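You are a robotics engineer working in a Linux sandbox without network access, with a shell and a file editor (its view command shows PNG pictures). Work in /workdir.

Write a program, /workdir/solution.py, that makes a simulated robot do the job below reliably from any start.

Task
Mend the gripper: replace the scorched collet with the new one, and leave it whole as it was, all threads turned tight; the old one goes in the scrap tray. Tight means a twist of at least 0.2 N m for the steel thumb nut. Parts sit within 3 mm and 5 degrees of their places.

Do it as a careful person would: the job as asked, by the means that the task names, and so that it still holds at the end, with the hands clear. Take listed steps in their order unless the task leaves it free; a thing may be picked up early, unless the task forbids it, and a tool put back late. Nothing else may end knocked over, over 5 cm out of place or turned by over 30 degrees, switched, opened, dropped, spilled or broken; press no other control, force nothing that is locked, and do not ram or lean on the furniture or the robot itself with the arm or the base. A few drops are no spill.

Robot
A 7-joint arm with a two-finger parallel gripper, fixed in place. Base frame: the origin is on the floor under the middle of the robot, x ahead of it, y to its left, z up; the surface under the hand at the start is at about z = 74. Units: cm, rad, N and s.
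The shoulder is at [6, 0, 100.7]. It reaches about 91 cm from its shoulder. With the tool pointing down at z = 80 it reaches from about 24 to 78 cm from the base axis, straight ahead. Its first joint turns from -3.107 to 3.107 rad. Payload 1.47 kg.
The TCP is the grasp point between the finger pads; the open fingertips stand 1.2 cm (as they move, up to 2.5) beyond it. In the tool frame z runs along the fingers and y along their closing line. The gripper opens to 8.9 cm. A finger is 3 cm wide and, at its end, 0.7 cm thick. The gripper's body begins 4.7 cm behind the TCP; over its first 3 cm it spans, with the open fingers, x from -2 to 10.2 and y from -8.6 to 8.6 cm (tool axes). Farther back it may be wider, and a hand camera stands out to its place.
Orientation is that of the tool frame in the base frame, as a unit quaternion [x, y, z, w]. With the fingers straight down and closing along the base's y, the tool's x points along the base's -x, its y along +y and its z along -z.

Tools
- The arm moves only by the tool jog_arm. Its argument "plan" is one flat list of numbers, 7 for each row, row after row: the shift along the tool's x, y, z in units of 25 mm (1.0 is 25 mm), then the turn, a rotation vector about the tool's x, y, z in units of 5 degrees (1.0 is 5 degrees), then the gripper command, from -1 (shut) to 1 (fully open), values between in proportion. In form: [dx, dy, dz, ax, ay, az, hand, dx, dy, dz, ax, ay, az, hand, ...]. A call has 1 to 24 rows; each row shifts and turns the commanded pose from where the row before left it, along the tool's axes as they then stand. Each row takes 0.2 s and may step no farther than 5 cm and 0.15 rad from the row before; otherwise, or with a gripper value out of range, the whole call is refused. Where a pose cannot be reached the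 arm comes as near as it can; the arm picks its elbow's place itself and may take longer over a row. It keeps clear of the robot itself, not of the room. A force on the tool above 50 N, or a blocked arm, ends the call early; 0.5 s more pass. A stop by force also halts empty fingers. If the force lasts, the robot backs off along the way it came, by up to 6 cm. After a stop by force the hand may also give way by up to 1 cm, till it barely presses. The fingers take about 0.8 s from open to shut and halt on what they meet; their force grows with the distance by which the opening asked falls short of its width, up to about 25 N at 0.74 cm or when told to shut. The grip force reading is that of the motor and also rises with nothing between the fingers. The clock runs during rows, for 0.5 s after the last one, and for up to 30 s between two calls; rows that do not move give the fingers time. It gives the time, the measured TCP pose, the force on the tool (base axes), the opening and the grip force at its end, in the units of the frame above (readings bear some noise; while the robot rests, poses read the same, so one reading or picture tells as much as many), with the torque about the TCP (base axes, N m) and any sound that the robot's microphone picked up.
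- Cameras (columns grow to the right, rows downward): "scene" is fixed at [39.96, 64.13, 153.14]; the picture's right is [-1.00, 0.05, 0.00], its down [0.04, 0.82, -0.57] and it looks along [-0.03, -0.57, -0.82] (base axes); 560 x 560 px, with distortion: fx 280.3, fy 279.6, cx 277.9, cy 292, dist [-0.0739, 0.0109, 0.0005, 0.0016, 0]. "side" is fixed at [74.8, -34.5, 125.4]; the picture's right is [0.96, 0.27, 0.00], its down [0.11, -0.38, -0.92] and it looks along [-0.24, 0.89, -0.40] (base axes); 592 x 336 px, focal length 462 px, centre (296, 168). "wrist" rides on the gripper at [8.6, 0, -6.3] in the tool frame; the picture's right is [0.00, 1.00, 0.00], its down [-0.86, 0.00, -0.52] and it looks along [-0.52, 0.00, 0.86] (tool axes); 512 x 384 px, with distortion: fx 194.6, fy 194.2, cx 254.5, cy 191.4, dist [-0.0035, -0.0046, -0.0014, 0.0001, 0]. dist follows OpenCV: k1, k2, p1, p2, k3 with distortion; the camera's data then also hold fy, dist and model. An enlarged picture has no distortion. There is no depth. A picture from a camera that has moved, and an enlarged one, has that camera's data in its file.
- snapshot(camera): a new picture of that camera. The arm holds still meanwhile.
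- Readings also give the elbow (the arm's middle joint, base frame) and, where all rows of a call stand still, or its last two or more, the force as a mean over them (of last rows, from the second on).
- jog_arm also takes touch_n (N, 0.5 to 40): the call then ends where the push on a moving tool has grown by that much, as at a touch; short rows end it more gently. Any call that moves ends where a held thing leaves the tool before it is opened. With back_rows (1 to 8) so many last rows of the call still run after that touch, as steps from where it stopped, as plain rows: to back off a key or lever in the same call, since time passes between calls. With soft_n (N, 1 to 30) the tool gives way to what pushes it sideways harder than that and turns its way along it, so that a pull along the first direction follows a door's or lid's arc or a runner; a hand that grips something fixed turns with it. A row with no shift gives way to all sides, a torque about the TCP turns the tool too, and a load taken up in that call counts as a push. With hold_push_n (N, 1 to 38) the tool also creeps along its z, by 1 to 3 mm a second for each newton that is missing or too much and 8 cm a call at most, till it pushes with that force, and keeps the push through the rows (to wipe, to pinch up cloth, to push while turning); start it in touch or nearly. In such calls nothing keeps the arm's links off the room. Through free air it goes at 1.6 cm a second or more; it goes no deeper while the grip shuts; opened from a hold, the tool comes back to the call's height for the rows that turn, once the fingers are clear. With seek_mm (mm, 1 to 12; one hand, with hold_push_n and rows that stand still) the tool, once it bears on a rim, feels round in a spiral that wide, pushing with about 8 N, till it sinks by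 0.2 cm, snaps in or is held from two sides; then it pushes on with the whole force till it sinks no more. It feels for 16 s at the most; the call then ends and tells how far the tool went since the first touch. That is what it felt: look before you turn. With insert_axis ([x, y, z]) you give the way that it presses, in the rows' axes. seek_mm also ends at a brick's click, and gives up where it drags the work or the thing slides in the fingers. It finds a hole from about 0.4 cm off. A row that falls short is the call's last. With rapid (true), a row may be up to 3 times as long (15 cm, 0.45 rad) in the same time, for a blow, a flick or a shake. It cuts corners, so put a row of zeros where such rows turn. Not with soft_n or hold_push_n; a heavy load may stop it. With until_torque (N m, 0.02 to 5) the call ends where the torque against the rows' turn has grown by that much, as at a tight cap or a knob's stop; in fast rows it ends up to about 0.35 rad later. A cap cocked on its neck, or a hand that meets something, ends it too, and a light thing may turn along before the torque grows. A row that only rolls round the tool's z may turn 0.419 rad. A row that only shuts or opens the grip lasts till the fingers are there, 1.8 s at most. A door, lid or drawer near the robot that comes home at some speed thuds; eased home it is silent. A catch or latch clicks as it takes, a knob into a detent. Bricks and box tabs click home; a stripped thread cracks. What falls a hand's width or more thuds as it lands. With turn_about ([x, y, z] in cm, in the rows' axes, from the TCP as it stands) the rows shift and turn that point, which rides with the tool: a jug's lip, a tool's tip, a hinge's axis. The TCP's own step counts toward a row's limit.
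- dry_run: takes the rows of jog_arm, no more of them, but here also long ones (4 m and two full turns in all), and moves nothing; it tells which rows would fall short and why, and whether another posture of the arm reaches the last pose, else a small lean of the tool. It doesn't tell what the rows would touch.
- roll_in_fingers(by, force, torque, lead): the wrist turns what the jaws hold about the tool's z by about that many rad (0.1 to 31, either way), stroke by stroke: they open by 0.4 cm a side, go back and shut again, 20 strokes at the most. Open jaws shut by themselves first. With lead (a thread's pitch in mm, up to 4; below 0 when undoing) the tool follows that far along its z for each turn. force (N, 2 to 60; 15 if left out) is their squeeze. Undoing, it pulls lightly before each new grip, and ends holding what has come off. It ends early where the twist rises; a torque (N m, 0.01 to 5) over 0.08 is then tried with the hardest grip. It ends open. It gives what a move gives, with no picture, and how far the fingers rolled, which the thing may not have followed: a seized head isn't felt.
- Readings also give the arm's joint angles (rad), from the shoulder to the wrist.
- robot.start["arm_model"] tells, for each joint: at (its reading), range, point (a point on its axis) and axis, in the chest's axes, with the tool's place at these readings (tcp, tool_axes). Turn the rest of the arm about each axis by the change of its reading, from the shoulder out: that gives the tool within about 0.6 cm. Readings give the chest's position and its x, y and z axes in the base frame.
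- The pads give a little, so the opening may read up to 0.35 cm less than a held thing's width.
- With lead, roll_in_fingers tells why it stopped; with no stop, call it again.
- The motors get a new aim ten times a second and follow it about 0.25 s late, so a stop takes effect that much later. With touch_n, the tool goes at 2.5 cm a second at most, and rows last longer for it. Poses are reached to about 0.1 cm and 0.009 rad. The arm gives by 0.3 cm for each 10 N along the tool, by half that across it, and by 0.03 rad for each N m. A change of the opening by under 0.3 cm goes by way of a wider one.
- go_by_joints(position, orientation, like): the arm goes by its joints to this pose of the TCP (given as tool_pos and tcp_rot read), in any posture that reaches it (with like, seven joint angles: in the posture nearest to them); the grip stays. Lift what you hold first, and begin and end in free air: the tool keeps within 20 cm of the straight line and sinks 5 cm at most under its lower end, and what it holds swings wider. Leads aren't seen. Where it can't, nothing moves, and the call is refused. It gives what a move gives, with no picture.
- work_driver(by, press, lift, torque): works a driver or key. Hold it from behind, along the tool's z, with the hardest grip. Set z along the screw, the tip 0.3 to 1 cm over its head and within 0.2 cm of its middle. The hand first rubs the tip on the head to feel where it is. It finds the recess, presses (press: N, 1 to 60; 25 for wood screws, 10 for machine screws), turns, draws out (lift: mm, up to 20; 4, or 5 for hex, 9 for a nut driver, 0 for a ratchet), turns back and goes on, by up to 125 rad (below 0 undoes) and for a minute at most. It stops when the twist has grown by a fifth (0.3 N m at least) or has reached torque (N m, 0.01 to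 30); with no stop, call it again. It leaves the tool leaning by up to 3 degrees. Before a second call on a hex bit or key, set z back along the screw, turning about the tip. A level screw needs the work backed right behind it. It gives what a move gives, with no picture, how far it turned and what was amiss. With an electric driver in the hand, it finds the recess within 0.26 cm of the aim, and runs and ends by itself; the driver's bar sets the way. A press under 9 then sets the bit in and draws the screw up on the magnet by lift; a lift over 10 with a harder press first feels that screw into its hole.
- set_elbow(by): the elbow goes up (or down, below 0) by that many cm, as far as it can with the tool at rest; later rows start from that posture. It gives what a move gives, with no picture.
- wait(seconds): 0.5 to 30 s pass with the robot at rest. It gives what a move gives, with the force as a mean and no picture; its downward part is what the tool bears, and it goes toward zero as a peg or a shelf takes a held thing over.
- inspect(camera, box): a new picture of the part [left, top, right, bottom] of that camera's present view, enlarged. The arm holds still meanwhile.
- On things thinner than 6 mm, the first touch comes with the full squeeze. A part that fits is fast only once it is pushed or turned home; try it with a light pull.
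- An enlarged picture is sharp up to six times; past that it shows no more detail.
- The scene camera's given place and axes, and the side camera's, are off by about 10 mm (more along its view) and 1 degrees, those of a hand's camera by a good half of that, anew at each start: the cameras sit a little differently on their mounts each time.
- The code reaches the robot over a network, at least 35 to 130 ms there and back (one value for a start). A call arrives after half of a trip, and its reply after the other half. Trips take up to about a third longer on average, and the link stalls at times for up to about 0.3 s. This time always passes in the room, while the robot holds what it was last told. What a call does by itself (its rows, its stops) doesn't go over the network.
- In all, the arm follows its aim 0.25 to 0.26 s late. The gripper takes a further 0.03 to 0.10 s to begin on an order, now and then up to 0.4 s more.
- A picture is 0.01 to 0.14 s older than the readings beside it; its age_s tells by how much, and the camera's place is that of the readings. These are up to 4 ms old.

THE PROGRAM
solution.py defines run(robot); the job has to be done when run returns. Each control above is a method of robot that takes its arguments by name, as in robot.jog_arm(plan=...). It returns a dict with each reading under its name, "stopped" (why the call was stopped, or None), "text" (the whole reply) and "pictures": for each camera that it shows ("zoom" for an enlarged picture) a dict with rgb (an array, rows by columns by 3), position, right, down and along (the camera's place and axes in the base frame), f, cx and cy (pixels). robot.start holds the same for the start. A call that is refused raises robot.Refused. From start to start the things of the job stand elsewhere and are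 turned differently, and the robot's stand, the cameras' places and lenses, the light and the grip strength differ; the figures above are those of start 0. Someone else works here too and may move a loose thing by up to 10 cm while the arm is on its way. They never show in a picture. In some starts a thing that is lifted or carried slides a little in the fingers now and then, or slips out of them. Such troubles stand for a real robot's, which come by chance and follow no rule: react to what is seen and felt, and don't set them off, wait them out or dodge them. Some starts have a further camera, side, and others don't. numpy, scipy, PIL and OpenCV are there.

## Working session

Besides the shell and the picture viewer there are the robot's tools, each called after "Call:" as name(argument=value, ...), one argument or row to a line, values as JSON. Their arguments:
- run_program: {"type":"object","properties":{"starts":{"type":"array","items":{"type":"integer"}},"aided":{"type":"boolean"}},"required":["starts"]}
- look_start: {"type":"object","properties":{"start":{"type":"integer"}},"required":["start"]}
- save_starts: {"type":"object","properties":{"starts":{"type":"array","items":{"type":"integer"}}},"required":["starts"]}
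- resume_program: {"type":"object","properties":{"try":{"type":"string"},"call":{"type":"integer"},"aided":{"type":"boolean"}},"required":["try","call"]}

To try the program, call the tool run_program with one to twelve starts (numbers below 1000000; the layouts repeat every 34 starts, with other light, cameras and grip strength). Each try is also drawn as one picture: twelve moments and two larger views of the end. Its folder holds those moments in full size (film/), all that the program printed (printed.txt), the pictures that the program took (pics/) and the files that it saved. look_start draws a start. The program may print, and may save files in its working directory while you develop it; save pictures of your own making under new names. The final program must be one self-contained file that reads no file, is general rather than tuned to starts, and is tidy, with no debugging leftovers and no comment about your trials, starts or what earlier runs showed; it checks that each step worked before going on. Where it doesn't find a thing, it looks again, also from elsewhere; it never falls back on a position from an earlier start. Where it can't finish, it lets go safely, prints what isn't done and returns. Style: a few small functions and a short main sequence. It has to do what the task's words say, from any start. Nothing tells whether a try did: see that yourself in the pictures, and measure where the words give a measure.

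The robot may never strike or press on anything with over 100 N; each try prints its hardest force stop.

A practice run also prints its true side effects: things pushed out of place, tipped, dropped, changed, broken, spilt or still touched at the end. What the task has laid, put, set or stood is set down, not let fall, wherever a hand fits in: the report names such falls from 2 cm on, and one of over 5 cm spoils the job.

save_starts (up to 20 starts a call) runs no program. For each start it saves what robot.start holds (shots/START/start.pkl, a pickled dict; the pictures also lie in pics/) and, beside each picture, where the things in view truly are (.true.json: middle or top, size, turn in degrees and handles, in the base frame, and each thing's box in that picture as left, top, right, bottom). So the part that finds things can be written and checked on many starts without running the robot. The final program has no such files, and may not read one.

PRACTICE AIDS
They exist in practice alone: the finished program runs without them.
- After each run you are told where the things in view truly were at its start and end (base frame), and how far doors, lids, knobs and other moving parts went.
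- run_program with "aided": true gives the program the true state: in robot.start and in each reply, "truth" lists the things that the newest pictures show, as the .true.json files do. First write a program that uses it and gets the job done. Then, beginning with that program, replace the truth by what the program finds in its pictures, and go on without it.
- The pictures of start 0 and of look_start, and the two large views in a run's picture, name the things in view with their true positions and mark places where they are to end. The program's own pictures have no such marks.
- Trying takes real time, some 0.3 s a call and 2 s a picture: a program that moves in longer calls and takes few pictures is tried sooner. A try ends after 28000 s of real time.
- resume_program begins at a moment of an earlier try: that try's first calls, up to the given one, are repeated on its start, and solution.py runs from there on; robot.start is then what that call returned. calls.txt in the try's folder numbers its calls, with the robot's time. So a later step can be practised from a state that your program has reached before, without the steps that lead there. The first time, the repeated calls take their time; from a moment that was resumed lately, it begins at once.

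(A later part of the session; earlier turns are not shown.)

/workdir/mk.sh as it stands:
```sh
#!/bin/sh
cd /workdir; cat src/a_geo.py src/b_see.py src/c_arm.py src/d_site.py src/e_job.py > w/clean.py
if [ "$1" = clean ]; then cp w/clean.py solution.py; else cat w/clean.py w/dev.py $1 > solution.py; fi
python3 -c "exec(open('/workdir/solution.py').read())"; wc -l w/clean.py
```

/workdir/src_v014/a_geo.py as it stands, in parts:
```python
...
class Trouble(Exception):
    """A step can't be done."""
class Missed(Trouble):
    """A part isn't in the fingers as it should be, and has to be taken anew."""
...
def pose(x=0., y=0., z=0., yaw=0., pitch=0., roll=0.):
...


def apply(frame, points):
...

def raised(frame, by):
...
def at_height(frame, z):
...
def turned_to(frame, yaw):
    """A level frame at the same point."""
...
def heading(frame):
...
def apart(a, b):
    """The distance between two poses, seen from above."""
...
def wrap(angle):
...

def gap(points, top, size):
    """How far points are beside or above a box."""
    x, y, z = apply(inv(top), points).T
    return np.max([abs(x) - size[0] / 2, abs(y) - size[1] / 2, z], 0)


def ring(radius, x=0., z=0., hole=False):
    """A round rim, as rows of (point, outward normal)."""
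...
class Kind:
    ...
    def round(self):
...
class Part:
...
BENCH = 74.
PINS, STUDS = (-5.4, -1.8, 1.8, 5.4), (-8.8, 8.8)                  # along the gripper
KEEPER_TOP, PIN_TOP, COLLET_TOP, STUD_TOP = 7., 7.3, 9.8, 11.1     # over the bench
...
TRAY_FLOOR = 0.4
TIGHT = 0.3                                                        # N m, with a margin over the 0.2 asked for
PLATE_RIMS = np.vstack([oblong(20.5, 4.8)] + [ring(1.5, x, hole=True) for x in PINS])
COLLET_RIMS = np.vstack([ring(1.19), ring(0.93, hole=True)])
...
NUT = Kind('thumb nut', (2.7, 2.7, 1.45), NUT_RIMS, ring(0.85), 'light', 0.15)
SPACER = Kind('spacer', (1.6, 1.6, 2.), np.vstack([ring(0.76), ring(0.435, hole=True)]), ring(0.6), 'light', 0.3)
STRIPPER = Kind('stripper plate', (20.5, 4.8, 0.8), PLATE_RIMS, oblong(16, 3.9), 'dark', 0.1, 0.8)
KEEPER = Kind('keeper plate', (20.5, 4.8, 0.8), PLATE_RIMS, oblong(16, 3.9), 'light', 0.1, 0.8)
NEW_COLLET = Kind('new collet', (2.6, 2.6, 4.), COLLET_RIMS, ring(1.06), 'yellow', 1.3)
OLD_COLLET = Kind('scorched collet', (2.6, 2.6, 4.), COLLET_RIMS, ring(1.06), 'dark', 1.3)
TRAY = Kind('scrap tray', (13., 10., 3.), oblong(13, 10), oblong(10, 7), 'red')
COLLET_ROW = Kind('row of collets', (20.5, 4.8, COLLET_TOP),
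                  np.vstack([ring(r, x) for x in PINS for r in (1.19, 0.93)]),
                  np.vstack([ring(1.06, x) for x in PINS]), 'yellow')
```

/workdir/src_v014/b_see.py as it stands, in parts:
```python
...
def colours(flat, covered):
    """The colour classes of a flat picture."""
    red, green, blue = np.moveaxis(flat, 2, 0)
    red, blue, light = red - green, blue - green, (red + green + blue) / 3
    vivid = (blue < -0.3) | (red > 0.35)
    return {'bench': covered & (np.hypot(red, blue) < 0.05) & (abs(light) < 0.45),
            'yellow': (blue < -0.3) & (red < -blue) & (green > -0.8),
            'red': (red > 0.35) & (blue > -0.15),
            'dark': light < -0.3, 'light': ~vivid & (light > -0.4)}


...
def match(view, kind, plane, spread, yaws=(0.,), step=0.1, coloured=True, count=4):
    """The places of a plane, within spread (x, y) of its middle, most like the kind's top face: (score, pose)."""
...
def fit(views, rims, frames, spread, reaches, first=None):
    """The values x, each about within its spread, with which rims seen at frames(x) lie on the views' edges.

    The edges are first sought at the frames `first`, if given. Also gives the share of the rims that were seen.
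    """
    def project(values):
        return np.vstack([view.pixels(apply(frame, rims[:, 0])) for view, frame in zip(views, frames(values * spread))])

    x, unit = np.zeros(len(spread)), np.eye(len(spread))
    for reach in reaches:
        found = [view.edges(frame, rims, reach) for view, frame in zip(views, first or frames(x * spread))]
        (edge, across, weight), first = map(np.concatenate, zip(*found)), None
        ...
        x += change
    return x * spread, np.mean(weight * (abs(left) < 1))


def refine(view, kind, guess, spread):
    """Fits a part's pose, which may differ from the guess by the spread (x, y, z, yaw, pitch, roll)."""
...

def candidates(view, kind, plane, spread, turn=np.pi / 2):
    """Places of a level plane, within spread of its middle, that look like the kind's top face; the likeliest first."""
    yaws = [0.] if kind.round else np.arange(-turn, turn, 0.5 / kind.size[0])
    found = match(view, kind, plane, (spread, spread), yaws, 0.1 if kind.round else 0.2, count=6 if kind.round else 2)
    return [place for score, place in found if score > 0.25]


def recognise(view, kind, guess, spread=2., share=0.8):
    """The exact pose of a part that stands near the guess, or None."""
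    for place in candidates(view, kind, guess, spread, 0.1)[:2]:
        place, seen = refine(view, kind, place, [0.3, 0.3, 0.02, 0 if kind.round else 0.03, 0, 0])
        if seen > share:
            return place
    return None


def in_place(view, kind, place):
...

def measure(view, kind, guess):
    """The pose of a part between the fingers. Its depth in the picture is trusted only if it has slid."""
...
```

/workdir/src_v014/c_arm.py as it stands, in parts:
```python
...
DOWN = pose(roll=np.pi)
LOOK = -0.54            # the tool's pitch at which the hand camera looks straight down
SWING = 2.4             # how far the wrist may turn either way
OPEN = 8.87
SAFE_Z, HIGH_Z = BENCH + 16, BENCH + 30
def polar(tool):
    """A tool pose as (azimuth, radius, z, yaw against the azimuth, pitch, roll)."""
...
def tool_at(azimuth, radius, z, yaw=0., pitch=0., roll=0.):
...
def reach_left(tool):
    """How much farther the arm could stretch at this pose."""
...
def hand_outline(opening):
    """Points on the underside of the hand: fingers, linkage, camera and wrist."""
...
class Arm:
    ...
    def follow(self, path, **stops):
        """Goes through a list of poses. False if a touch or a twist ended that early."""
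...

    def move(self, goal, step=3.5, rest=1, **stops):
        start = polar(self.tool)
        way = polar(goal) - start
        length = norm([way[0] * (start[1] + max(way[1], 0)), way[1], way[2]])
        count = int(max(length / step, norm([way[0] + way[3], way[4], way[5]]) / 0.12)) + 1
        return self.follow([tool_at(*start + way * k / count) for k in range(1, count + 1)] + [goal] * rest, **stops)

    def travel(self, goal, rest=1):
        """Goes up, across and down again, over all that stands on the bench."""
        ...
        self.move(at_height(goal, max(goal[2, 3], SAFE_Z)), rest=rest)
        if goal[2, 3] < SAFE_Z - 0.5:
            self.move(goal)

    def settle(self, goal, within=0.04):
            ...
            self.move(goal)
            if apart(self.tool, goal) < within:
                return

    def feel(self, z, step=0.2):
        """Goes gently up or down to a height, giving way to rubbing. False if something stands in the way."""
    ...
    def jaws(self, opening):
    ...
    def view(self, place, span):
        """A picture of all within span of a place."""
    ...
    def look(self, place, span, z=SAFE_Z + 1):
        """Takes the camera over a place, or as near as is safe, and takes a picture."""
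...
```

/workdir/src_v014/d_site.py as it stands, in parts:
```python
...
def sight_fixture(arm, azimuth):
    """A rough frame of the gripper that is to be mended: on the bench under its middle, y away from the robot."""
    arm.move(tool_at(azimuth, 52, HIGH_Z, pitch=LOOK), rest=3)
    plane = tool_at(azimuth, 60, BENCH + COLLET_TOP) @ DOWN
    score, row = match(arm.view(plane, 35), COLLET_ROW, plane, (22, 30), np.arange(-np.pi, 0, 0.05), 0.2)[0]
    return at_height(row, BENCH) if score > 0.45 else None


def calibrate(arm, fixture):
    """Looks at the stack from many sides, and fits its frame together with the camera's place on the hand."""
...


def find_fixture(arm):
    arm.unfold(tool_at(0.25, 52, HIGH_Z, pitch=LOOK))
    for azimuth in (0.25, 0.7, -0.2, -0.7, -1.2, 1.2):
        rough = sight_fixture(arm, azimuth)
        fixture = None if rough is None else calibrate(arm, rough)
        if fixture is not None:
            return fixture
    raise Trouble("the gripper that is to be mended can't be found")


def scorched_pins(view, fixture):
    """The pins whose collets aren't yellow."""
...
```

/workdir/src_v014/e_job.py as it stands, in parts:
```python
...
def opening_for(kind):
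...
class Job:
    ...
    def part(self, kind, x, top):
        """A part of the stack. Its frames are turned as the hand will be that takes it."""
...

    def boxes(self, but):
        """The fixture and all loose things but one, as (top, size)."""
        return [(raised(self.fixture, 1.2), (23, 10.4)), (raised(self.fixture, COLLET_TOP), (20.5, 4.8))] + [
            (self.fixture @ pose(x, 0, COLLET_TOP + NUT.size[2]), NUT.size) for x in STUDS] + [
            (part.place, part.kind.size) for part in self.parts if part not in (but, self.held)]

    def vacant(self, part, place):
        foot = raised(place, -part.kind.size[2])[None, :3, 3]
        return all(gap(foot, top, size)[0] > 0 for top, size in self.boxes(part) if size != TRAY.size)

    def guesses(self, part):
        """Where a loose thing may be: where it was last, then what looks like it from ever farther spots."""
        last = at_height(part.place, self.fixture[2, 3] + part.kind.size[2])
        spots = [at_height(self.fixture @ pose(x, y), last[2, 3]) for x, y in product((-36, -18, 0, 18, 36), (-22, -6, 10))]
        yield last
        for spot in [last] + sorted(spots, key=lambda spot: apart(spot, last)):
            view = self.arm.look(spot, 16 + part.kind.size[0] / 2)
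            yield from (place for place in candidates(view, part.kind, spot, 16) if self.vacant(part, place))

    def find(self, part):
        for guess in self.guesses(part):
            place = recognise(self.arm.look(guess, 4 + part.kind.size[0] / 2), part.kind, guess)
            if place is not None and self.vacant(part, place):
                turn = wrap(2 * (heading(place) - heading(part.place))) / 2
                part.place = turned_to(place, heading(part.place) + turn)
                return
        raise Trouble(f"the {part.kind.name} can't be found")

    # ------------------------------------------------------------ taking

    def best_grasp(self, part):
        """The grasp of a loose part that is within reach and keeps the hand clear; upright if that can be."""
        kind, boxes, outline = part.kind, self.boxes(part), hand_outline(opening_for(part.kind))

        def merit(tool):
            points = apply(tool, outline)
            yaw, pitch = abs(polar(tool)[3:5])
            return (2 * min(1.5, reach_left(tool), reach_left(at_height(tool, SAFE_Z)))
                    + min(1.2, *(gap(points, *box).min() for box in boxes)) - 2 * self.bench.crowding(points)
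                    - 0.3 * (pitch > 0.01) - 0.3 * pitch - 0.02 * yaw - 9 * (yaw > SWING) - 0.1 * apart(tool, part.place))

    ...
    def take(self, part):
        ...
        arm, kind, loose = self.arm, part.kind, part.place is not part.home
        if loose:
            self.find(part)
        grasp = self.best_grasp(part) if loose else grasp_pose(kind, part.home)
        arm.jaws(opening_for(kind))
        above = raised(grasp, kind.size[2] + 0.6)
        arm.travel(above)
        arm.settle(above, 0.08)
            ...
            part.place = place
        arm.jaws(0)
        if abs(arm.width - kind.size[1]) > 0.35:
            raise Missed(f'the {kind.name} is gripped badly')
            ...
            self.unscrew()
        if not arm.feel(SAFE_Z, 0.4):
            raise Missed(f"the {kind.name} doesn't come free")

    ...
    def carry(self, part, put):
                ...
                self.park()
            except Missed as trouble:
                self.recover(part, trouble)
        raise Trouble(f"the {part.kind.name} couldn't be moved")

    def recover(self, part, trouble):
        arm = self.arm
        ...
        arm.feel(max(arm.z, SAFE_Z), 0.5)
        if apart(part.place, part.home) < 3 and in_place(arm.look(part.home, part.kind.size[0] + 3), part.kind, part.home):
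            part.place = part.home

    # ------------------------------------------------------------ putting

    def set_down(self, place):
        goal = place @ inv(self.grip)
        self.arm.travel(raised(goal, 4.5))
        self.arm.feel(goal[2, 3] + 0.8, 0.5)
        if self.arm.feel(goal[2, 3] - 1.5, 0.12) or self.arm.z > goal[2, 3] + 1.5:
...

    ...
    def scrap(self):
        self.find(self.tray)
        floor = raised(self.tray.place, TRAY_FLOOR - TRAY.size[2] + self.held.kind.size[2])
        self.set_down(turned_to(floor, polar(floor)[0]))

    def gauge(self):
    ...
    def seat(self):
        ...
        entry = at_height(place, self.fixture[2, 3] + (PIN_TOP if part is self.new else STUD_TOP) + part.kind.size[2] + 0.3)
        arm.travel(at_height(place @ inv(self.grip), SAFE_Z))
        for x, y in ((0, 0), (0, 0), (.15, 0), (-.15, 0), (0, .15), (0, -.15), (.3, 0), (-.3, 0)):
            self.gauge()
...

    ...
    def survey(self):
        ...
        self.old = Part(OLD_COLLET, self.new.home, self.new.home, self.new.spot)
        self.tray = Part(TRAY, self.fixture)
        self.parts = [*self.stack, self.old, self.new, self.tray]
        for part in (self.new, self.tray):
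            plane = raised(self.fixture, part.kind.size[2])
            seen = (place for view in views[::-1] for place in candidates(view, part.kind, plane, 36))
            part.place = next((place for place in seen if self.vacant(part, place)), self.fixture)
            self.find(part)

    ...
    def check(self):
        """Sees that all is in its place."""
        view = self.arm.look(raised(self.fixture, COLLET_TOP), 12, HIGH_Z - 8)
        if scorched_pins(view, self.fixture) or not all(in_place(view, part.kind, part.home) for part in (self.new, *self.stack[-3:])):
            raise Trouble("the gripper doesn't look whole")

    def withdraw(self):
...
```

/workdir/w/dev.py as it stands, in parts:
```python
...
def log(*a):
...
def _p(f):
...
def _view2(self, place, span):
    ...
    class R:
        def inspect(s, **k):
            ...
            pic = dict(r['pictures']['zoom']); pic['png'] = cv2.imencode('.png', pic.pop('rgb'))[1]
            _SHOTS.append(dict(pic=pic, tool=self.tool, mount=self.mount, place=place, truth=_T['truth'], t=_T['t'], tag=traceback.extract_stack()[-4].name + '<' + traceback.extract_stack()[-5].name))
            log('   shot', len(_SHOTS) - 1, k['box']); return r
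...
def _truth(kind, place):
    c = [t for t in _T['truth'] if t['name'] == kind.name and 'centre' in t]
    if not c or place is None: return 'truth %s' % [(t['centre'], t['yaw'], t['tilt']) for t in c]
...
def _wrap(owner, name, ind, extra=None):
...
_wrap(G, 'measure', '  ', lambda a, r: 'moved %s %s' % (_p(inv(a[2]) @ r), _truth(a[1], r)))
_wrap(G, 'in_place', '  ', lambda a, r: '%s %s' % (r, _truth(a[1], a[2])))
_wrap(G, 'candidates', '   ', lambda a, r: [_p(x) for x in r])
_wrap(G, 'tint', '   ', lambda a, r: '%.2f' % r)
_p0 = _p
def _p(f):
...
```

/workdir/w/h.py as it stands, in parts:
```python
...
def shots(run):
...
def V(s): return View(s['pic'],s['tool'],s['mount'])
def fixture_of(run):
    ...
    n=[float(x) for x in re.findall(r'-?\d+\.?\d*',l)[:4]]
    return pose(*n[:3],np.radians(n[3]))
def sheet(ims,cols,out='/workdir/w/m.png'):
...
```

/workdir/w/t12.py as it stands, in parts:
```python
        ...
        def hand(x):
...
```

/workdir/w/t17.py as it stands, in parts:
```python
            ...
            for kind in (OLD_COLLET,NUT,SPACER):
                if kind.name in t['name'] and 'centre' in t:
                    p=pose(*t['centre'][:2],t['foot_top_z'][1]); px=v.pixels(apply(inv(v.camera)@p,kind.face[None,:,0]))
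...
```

View /workdir/runs/014_start2/film.png

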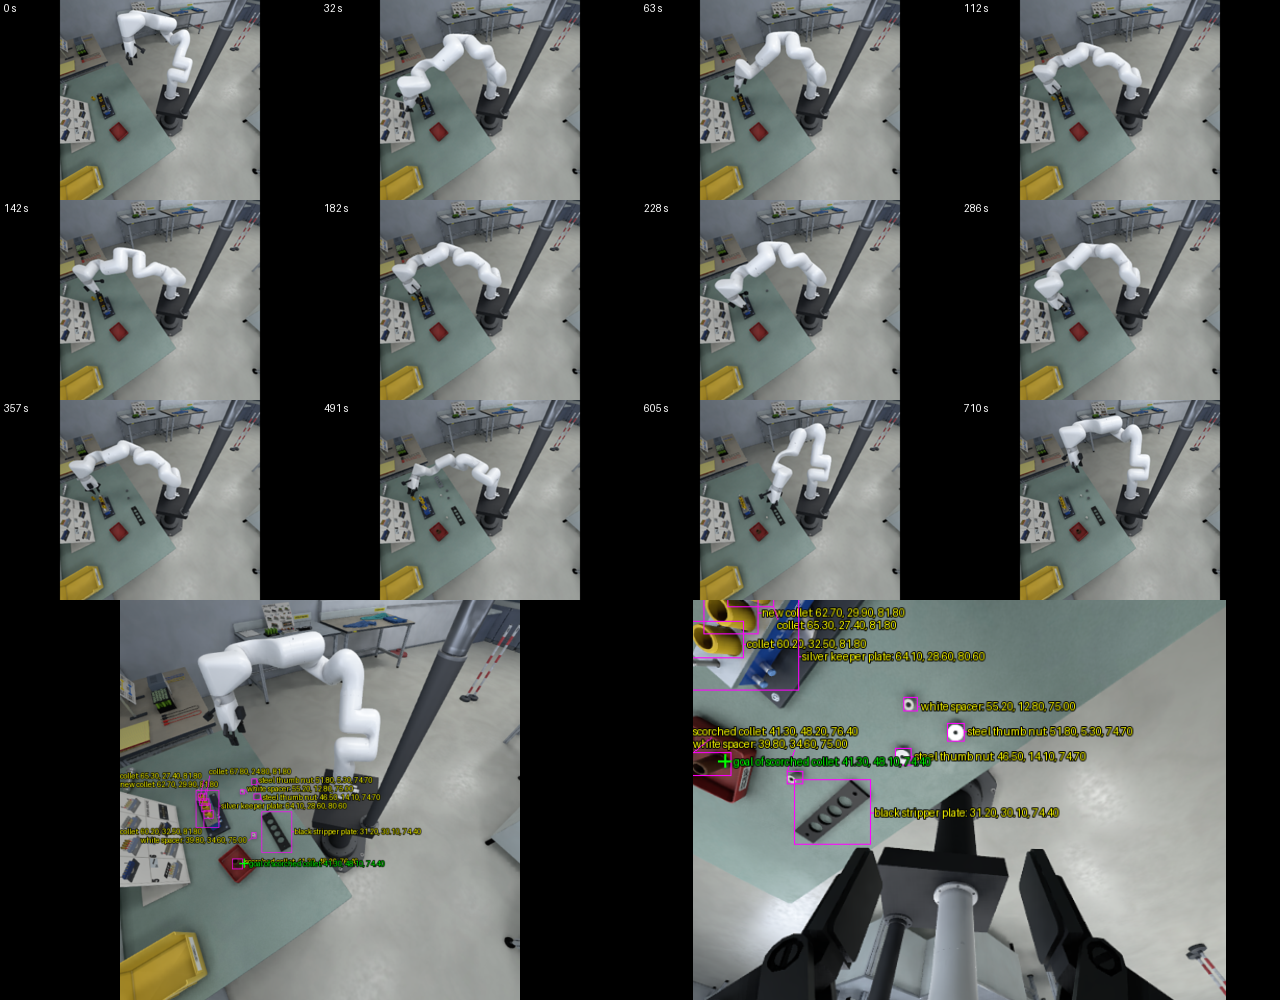

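```bash
cd /workdir && python3 - <<'E'
import re
def sub(f,a,b,n=1):
    s=open(f).read(); assert s.count(a)>=1,(f,a); open(f,'w').write(s.replace(a,b) if n==0 else s.replace(a,b,n))
A,B,C,D,J=['src/'+x for x in ('a_geo.py','b_see.py','c_arm.py','d_site.py','e_job.py')]
# ---- geometry
sub(A,'''def gap(points, top, size):
    """How far points are beside or above a box."""
    x, y, z = apply(inv(top), points).T
    return np.max([abs(x) - size[0] / 2, abs(y) - size[1] / 2, z], 0)
''','''def beside(points, top, size):
    """How far points are beside a box, seen from above."""
    return (abs(apply(inv(top), points)[:, :2]) - np.array(size[:2]) / 2).max(1)


def gap(points, top, size):
    """How far points are beside or above a box."""
    return np.maximum(beside(points, top, size), points[:, 2] - top[2, 3])
''')
sub(A,"ring(1.06), 'dark', 1.3)","ring(1.06), 'brown', 1.3)")
sub(A,"PLATE_RIMS =","""FIXTURE_BOXES = [(pose(z=1), (23, 10.4)), (pose(z=5.8), (20.5, 4.8)), (pose(z=COLLET_TOP), (13.4, 2.6)),
                 *((pose(x, 0, STUD_TOP), (0.6, 0.6)) for x in STUDS)]
TRAY_BOXES = [(pose(z=TRAY_FLOOR - 3), (13, 10)), *((pose(6.3 * side), (0.4, 10)) for side in (-1, 1)),
              *((pose(0, 4.8 * side), (13, 0.4)) for side in (-1, 1))]
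PLATE_RIMS =""")
# ---- seeing
sub(B,"""'red': (red > 0.35) & (blue > -0.15),
""","""'red': (red > 0.35) & (blue > -0.15), 'brown': (red > 0.22) & (blue < 0) & (light < -0.15),
""")
sub(B,"np.mean(weight * (abs(left) < 1))","np.mean(weight * (abs(left) < 2))")
s=open(B).read()
i,j=s.index('def candidates'),s.index('def measure')
s=s[:i]+'''def candidates(view, kind, plane, spread, turn=np.pi / 2):
    """Places of a level plane, within spread of its middle, that look like the kind's top face: (score, pose)."""
    yaws = [0.] if kind.round else np.arange(-turn, turn, 0.5 / kind.size[0])
    return match(view, kind, plane, (spread, spread), yaws, 0.1 if kind.round else 0.2, count=6 if kind.round else 2)


def recognise(view, kind, guess, spread=2., sure=0.62):
    """The exact pose of a part that stands near the guess, or None."""
    for _, place in candidates(view, kind, guess, spread, 0.1)[:2]:
        place, share = refine(view, kind, place, [0.3, 0.3, 0.02, 0 if kind.round else 0.03, 0, 0])
        if any(score * share > sure for score, _ in match(view, kind, place, (0, 0), count=1)):
            return place
    return None


'''+s[j:]
open(B,'w').write(s)
# ---- arm
sub(C,'''    def move(self, goal, step=3.5, rest=1, **stops):
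        start = polar(self.tool)
        way = polar(goal) - start
        length = norm([way[0] * (start[1] + max(way[1], 0)), way[1], way[2]])
        count = int(max(length / step, norm([way[0] + way[3], way[4], way[5]]) / 0.12)) + 1
        return self.follow([tool_at(*start + way * k / count) for k in range(1, count + 1)] + [goal] * rest, **stops)
''','''    def path(self, goal, step):
        """Poses from here to a goal, round the robot's own column."""
        start = polar(self.tool)
        way = polar(goal) - start
        length = norm([way[0] * (start[1] + max(way[1], 0)), way[1], way[2]])
        count = int(max(length / step, norm([way[0] + way[3], way[4], way[5]]) / 0.12)) + 1
        return [tool_at(*start + way * k / count) for k in range(1, count + 1)]

    def move(self, goal, step=3.5, rest=1, **stops):
        return self.follow(self.path(goal, step) + [goal] * rest, **stops)
''')
sub(C,"if apart(self.tool, goal) < within:","if apart(self.tool, goal) < within and abs(self.tool - goal)[:3, :3].max() < within / 10:")
# ---- site
s=open(D).read()
i,j=s.index('def calibrate'),s.index('def find_fixture')
s=s[:i]+'''def fit_stack(arm, views, top, first=None):
    """Fits the frame of the stack's top together with the camera's place on the hand."""
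    rims = np.vstack([COLLET_ROW.rims] + [NUT.rims + [[x, 0, NUT.size[2]], [0, 0, 0]] for x in STUDS])
    x, share = fit(views, rims, lambda x: [inv(view.tool @ arm.mount @ pose(*x[:6])) @ top @ pose(*x[6:]) for view in views],
                   np.array([0.4, 0.4, 0.8, 0.01, 0.01, 0.01, 1, 1, 1, 0.05]), (8, 8, 5, 3, 3, 2, 2), first)
    if share < 0.5:
        raise Missed("the stack doesn't look as it should")
    arm.mount = arm.mount @ pose(*x[:6])
    return top @ pose(*x[6:])


def calibrate(arm, top):
    """The exact frame of the stack's top, from pictures of many sides and then from close by the nuts."""
    views, first = [], []
    for yaw, pitch, along in ((0, LOOK, 0), (1.6, LOOK, 7), (1.6, 0, -7), (SWING, 0, 0),
                              (-1.6, LOOK, -7), (-1.6, 0, 7), (-SWING, 0, 0)):
        tool = turned_to(top @ pose(along), polar(top)[0] + yaw) @ pose(pitch=pitch) @ DOWN @ pose(-1.5, 0, -12)
        while reach_left(tool) < 1:
            tool = tool_at(*polar(tool) - [0, 0.5, 0, 0, 0, 0])
        arm.move(tool, rest=4)
        views.append(arm.view(top, 12))
        row = match(views[-1], COLLET_ROW, top, (1.7, 1.7), np.arange(-0.06, 0.061, 0.015), count=1)[0][1]
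        first.append(inv(views[-1].camera) @ row)
    top = fit_stack(arm, views, top, first)
    for x, yaw in product(STUDS, (-np.pi / 2, np.pi / 2)):
        nut = top @ pose(x, 0, NUT.size[2])
        arm.travel(turned_to(raised(nut, 2.2), polar(nut)[0] + yaw) @ DOWN)
        arm.jaws(OPEN)
        views.append(arm.view(nut, 5))
    return fit_stack(arm, views, top)


'''+s[j:]
s=s.replace('''"""A rough frame of the gripper that is to be mended: on the bench under its middle, y away from the robot."""''','''"""A rough frame of the top of the stack, with y away from the robot."""''')
s=s.replace('''    return at_height(row, BENCH) if score > 0.45 else None
''','''    if score < 0.45:
        raise Missed('there is no row of collets')
    return row
''')
s=s.replace('''def find_fixture(arm):
''','''def find_fixture(arm):
    """The frame of the gripper that is to be mended, on the bench under its middle."""
''')
s=s.replace('''        rough = sight_fixture(arm, azimuth)
        fixture = None if rough is None else calibrate(arm, rough)
        if fixture is not None:
            return fixture
''','''        with suppress(Missed):
            return raised(calibrate(arm, sight_fixture(arm, azimuth)), -COLLET_TOP)
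''')
s=s.replace("    arm.move(tool_at(azimuth, 52, HIGH_Z, pitch=LOOK), rest=3)","    arm.travel(tool_at(azimuth, 52, HIGH_Z, pitch=LOOK), rest=3)")
open(D,'w').write(s)
# ---- job
s=open(J).read()
i,j=s.index('    def boxes'),s.index('    # ------------------------------------------------------------ taking')
s=s[:i]+'''    def boxes(self, but):
        """The fixture and all loose things but one, as (top, size)."""
        boxes = [(part.place, part.kind.size) for part in self.parts if part is not but]
        if but is not self.tray:
            boxes += [(self.tray.place @ top, size) for top, size in TRAY_BOXES]
        return boxes + [(self.fixture @ top, size) for top, size in FIXTURE_BOXES]

    def ground(self, points, but, margin=0.):
        """The height of what is known to lie under points."""
        return np.max([np.where(beside(points, top, size) < margin, top[2, 3], self.fixture[2, 3])
                       for top, size in self.boxes(but)], 0)

    def rests(self, part, place):
        """Whether a part at this place would neither float nor stand inside another thing."""
        return abs(self.ground(place[None, :3, 3], part)[0] + part.kind.size[2] - place[2, 3]) < 0.15

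    def sightings(self, part, view, middle, spread):
        """Places in a picture that look like the part, on the bench or on another thing; the likeliest first."""
        levels = {self.fixture[2, 3]}
        if part.kind.round:
            levels |= {round(top[2, 3], 1) for top, size in self.boxes(part) if size[1] > 4}
        found = [one for z in levels for one in candidates(view, part.kind, at_height(middle, z + part.kind.size[2]), spread)]
        return [place for score, place in sorted(found, key=lambda one: -one[0]) if score > 0.4 and self.rests(part, place)]

    def guesses(self, part):
        """Where a loose thing may be: where it was last, then what looks like it from ever farther spots."""
        last = at_height(part.place, self.ground(part.place[None, :3, 3], part)[0] + part.kind.size[2])
        spots = [self.fixture @ pose(x, y) for x, y in product((-36, -18, 0, 18, 36), (-22, -6, 10))]
        yield last
        for spot in [last] + sorted(spots, key=lambda spot: apart(spot, last)):
            yield from self.sightings(part, self.arm.look(spot, 16 + part.kind.size[0] / 2), spot, 16)

    def find(self, part):
        tried = []
        for guess in self.guesses(part):
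            if any(norm((guess - other)[:3, 3]) < 1 for other in tried[1:]):
                continue
            tried.append(guess)
            place = recognise(self.arm.look(guess, 5 + part.kind.size[0] / 2), part.kind, guess)
            if place is not None and self.rests(part, place):
                turn = wrap(2 * (heading(place) - heading(part.place))) / 2
                part.place = turned_to(place, heading(part.place) + turn)
                return
        raise Trouble(f"the {part.kind.name} can't be found")

    def still_there(self, part):
        """Looks once more from where the hand is, past the fingers."""
        place = recognise(self.arm.view(part.place, part.kind.size[0] / 2 + 1.5), part.kind, part.place, 0.5, 0.2)
        part.place = part.place if place is None else place
        return place is not None

'''+s[j:]
s=s.replace('''        if loose:
            place = recognise(arm.view(part.place, kind.size[0]), kind, part.place, 0.5, 0.5)
            if place is None:
                raise Missed(f'the {kind.name} is no longer there')
            part.place = place
''','''        if loose and not self.still_there(part):
            raise Missed(f'the {kind.name} is no longer there')
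''')
s=s.replace("        if not arm.feel(SAFE_Z, 0.4):\n            raise Missed(f\"the {kind.name} doesn't come free\")","        if not arm.feel(self.clear_height(arm.tool), 0.4):\n            raise Missed(f\"the {kind.name} doesn't come free\")")
s=s.replace('''        if apart(part.place, part.home) < 3 and in_place(arm.look(part.home, part.kind.size[0] + 3), part.kind, part.home):
            part.place = part.home
''','''        if apart(part.place, part.home) < 3 and self.at_home(part):
            part.place = part.home

    def at_home(self, part):
        return recognise(self.arm.look(part.home, 5 + part.kind.size[0] / 2), part.kind, part.home, 0.2, 0.4) is not None
''')
s=s.replace('''    def set_down(self, place):
        goal = place @ inv(self.grip)
        self.arm.travel(raised(goal, 4.5))
''','''    def clear_height(self, tool):
        """The least height of the tool at which the hand and what it holds pass safely over everything."""
        kind = self.held.kind
        points = apply(tool, np.vstack([hand_outline(kind.size[1]), apply(self.grip, kind.rims[:, 0] - [0, 0, kind.size[2]])]))
        under = np.maximum(self.ground(points, self.held, 2), self.fixture[2, 3] + 2.8)
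        return tool[2, 3] + (under + 1.8 - points[:, 2]).max()

    def haul(self, place):
        """Takes the held part over a place: low, and over the fixture only by the short way from its front."""
        arm, goal = self.arm, place @ inv(self.grip)
        gates = [pose(*-10 * self.fixture[:3, 1]) @ tool for tool in (arm.tool, goal)
                 if beside(tool[None, :3, 3], self.fixture, STRIPPER.size)[0] < 0]
        for stop in gates * (apart(arm.tool, goal) > 1) + [goal]:
            z = max(map(self.clear_height, [arm.tool] + arm.path(stop, 1.5)))
            arm.move(at_height(arm.tool, z), 2.5, rest=0)
            arm.move(at_height(stop, z), 2.5)

    def set_down(self, place):
        goal = place @ inv(self.grip)
        self.haul(place)
''')
s=s.replace('''        self.find(self.tray)
        floor = raised(self.tray.place, TRAY_FLOOR - TRAY.size[2] + self.held.kind.size[2])
        self.set_down(turned_to(floor, polar(floor)[0]))
''','''        for _ in range(4):
            floor = raised(self.tray.place, TRAY_FLOOR - TRAY.size[2] + self.held.kind.size[2])
            floor = turned_to(floor, polar(floor)[0])
            self.haul(floor)
            if self.still_there(self.tray):
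                return self.set_down(floor)
            self.find(self.tray)
        raise Trouble("the scrap tray isn't where it was seen")
''')
s=s.replace("        arm.travel(at_height(place @ inv(self.grip), SAFE_Z))\n","        self.haul(place)\n")
s=s.replace("            arm.feel(SAFE_Z, 0.4)\n        else:","            arm.feel(self.clear_height(arm.tool), 0.4)\n        else:")
s=s.replace("self.parts = [*self.stack, self.old, self.new, self.tray]","self.parts = [*self.stack, self.old, self.new]")
s=s.replace('''            plane = raised(self.fixture, part.kind.size[2])
            seen = (place for view in views[::-1] for place in candidates(view, part.kind, plane, 36))
            part.place = next((place for place in seen if self.vacant(part, place)), self.fixture)
''','''            seen = (place for view in views[::-1] for place in self.sightings(part, view, self.fixture, 36))
            part.place = next(seen, part.place)
''')
s=s.replace("self.tray = Part(TRAY, self.fixture)","self.tray = Part(TRAY, self.fixture)")
s=s.replace('''        view = self.arm.look(raised(self.fixture, COLLET_TOP), 12, HIGH_Z - 8)
        if scorched_pins(view, self.fixture) or not all(in_place(view, part.kind, part.home) for part in (self.new, *self.stack[-3:])):
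            raise Trouble("the gripper doesn't look whole")
''','''        for part in (self.new, *self.stack[-3:]):
            if not self.at_home(part):
                raise Trouble(f"the {part.kind.name} isn't in its place")
        self.find(self.tray)
        self.find(self.old)
        if beside(self.old.place[None, :3, 3], self.tray.place, TRAY.size)[0] > 0:
            raise Trouble("the scorched collet isn't in the tray")
''')
open(J,'w').write(s)
# ---- dev
s=open('w/dev.py').read()
s=s.replace("t['name'] == kind.name and","kind.name in t['name'] and")
s=s.replace("_wrap(G, 'in_place', '  ', lambda a, r: '%s %s' % (r, _truth(a[1], a[2])))","_wrap(Job, 'at_home', '  ', lambda a, r: r)\n_wrap(Job, 'sightings', '  ', lambda a, r: [_p(x) for x in r])\n_wrap(Job, 'haul', '  ')")
s=s.replace("lambda a, r: [_p(x) for x in r])\n_wrap(G, 'tint'","lambda a, r: ['%.2f %s' % (x[0], x[1][:3, 3]) for x in r[:3]])\n_wrap(G, 'tint'")
s=s.replace("tag=traceback.extract_stack()[-4].name + '<' + traceback.extract_stack()[-5].name","tag='<'.join([f.name for f in traceback.extract_stack()[-4::-1] if f.name != 'g'][:2])")
open('w/dev.py','w').write(s)
s=open('w/h.py').read()
s=s.replace("return pose(*n[:3],np.radians(n[3]))","return pose(*n[:2],n[2]-(9.8 if n[2]>80 else 0),np.radians(n[3]))")
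open('w/h.py','w').write(s)
E
./mk.sh; sed -n 1,200p src/e_job.py | grep -n "vacant\|in_place"
```

```text
875 w/clean.py
```

```bash
cd /workdir && cat > w/ed.py <<'E'
A,B,C,D,J=['/workdir/src/'+x for x in ('a_geo.py','b_see.py','c_arm.py','d_site.py','e_job.py')]
def sub(f,a,b):
    s=open(f).read(); assert s.count(a)==1,(f,s.count(a),a); open(f,'w').write(s.replace(a,b))
def between(f,a,b,new):
    s=open(f).read(); i=s.index(a); j=s.index(b,i) if b else len(s); open(f,'w').write(s[:i]+new+s[j:])
E
python3 - <<'E'
exec(open('/workdir/w/ed.py').read())
sub(C,'''        if goal[2, 3] < SAFE_Z - 0.5:
            self.move(goal)
''','''        if goal[2, 3] < SAFE_Z - 0.5:
            self.move(goal, rest=rest)
''')
sub(D,'''yaw) @ DOWN)
        arm.jaws(OPEN)
''','''yaw) @ DOWN, rest=4)
''')
sub(J,'''        self.find(self.tray)
        self.find(self.old)
''','''        self.find(self.old)
''')
E
./mk.sh; cat > w/t18.py <<'E'
exec(open('/workdir/w/h.py').read())
for k in (1,2,4,6,8):
    run=f'014_start{k}'; S=shots(run); fx=fixture_of(run)
    def ev(s,kind,guess,spread):
        v=V(s); out=[]
        for _,p in candidates(v,kind,guess,spread,.1)[:1]:
            p,sh=refine(v,kind,p,[.3,.3,.02,0 if kind.round else .03,0,0])
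            out+=['%.2f*%.2f'%(sc,sh) for sc,_ in match(v,kind,p,(0,0),count=1)]
        return out
    print(run,'stack',[ev(S[11],kind,fx@pose(x,0,z),.2) for kind,x,z in ((STRIPPER,0,9.8),(NUT,8.8,11.25),(NUT,-8.8,11.25),(NEW_COLLET,1.8,9.8),(OLD_COLLET,-1.8,9.8),(NEW_COLLET,-1.8,9.8))])
    for i,s in enumerate(S):
        if i>22 and 'guesses' in s['tag'] and apart(s['place'],fx)<12: print('  keeper home',i,ev(s,KEEPER,raised(fx,7),.2))
    L=open(f'runs/{run}/log.txt').read().split('\n'); n=0
    for i,l in enumerate(L):
        if l.startswith('   shot') and 'candidates' in L[i+1] and ' 0.1 ->' in L[i+1]:
            s=S[int(l.split()[1])]; kind=[q for q in (SPACER,KEEPER,NEW_COLLET,TRAY) if q.name in L[i+1]][0]
            n+=kind is SPACER
            if n<3: print('  ',s['tag'],kind.name,ev(s,kind,s['place'],2 if 'find' in s['tag'] else .5))
E
python3 w/t18.py
```

```text
873 w/clean.py
014_start1 stack [['0.87*0.92'], ['0.91*1.00'], ['0.96*1.00'], ['0.98*1.00'], ['0.98*0.97'], ['0.00*0.90']]
  keeper home 40 ['0.47*0.92']
  keeper home 45 ['0.37*0.85']
   look<find new collet ['0.92*0.96']
   look<find scrap tray ['0.90*0.94']
   look<find scrap tray ['0.89*0.93']
   look<find new collet ['0.90*0.95']
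   take<g new collet ['0.90*1.00']
   look<find keeper plate ['0.87*0.98']
   take<g keeper plate ['0.96*0.95']
   look<find spacer ['0.91*0.91']
   look<find spacer ['0.90*0.92']
014_start2 stack [['0.89*0.90'], ['0.91*1.00'], ['0.94*1.00'], ['0.98*1.00'], ['0.98*1.00'], ['0.00*0.86']]
  keeper home 39 ['0.43*0.89']
  keeper home 53 ['0.44*0.85']
   look<find new collet ['0.88*0.85']
   look<find scrap tray ['0.91*0.95']
   look<find scrap tray ['0.91*0.95']
   look<find new collet ['0.89*0.86']
   take<g new collet ['0.95*0.96']
   look<find new collet ['0.88*0.92']
   take<g new collet ['0.88*0.97']
   look<find keeper plate ['0.92*0.99']
   take<g keeper plate ['0.96*0.96']
   look<find spacer ['0.97*0.83']
   look<find spacer ['0.97*0.83']
014_start4 stack [['0.90*0.94'], ['0.92*1.00'], ['0.94*1.00'], ['0.98*1.00'], ['0.97*0.99'], ['0.00*0.88']]
  keeper home 49 ['0.40*0.88']
  keeper home 50 ['0.35*0.80']
   look<find new collet ['0.92*0.93']
   look<find scrap tray ['0.91*0.94']
   look<find scrap tray ['0.82*0.91']
   look<find new collet ['0.91*0.92']
   take<g new collet ['0.87*1.00']
   look<find keeper plate ['0.87*0.98']
   take<g keeper plate ['0.95*0.95']
   look<find spacer ['0.97*0.91']
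   look<find spacer ['0.97*0.90']
014_start6 stack [['0.92*0.89'], ['0.90*1.00'], ['0.96*1.00'], ['0.98*1.00'], ['0.94*1.00'], ['0.00*0.90']]
  keeper home 47 ['0.39*0.88']
  keeper home 60 ['0.52*0.88']
   look<find new collet ['0.91*0.85']
   look<find scrap tray ['0.90*0.94']
   look<find scrap tray ['0.84*0.91']
   look<find new collet ['0.91*0.90']
   take<g new collet ['0.84*0.96']
   look<find new collet ['0.90*0.91']
   take<g new collet ['0.91*0.97']
   look<find keeper plate ['0.89*0.97']
   look<find keeper plate ['0.90*0.98']
   look<find keeper plate ['0.64*0.77']
   look<find keeper plate ['0.89*0.98']
   look<find keeper plate ['0.64*0.79']
   look<find keeper plate ['0.89*0.97']
   look<find keeper plate ['0.64*0.78']
   look<find keeper plate ['0.65*0.78']
   look<find keeper plate ['0.89*0.99']
   take<g keeper plate ['0.88*0.90']
   look<find spacer ['0.91*0.83']
   look<find spacer ['0.90*0.84']
014_start8 stack [['0.72*0.98'], ['0.93*0.93'], ['0.89*1.00'], ['0.97*0.99'], ['0.93*1.00'], ['0.00*1.00']]
  keeper home 69 ['0.43*0.93']
  keeper home 72 ['0.43*0.84']
   look<find new collet ['0.90*0.97']
   look<find scrap tray ['0.90*0.94']
   look<find scrap tray ['0.83*0.83']
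   look<find scrap tray ['0.82*0.88']
   look<find scrap tray ['0.85*0.89']
   look<find scrap tray ['0.90*0.94']
   look<find new collet ['0.90*0.97']
   take<g new collet ['0.84*0.97']
   look<find new collet ['0.92*0.98']
   take<g new collet ['-0.00*0.32']
   look<find new collet ['-0.00*0.08']
   look<find new collet ['0.91*0.97']
   take<g new collet ['0.94*1.00']
   look<find keeper plate ['0.86*0.99']
   take<g keeper plate ['0.98*0.94']
   look<find spacer ['0.96*0.89']
   look<find spacer ['0.96*0.87']
```

```bash
cd /workdir && python3 - <<'E'
exec(open('/workdir/w/ed.py').read())
sub(J,'''        arm.jaws(0)
        if abs(arm.width''','''        part.place = part.place.copy()
        arm.jaws(0)
        if abs(arm.width''')
between(J,'    def recover','    # ------------------------------------------------------------ putting','''    def recover(self, part):
        """Frees the hand after a miss. A part that was lost over its own place may have dropped back into it."""
        arm, lost, self.held = self.arm, self.held, None
        if lost:
            part.place = turned_to(arm.tool @ self.grip, heading(part.place))
        arm.jaws(opening_for(part.kind))
        arm.feel(max(arm.z, SAFE_Z), 0.5)
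        if lost and apart(part.place, part.home) < 4 and self.at_home(part, 0.25):
            part.place = part.home

    def at_home(self, part, sure=0.5):
        return recognise(self.arm.look(part.home, 5 + part.kind.size[0] / 2), part.kind, part.home, 0.2, sure) is not None

''')
sub(J,'''            except Missed as trouble:
                self.recover(part, trouble)''','''            except Missed:
                self.recover(part)''')
sub(B,'sure=0.62','sure=0.6')
E
./mk.sh
```

```text
874 w/clean.py
```

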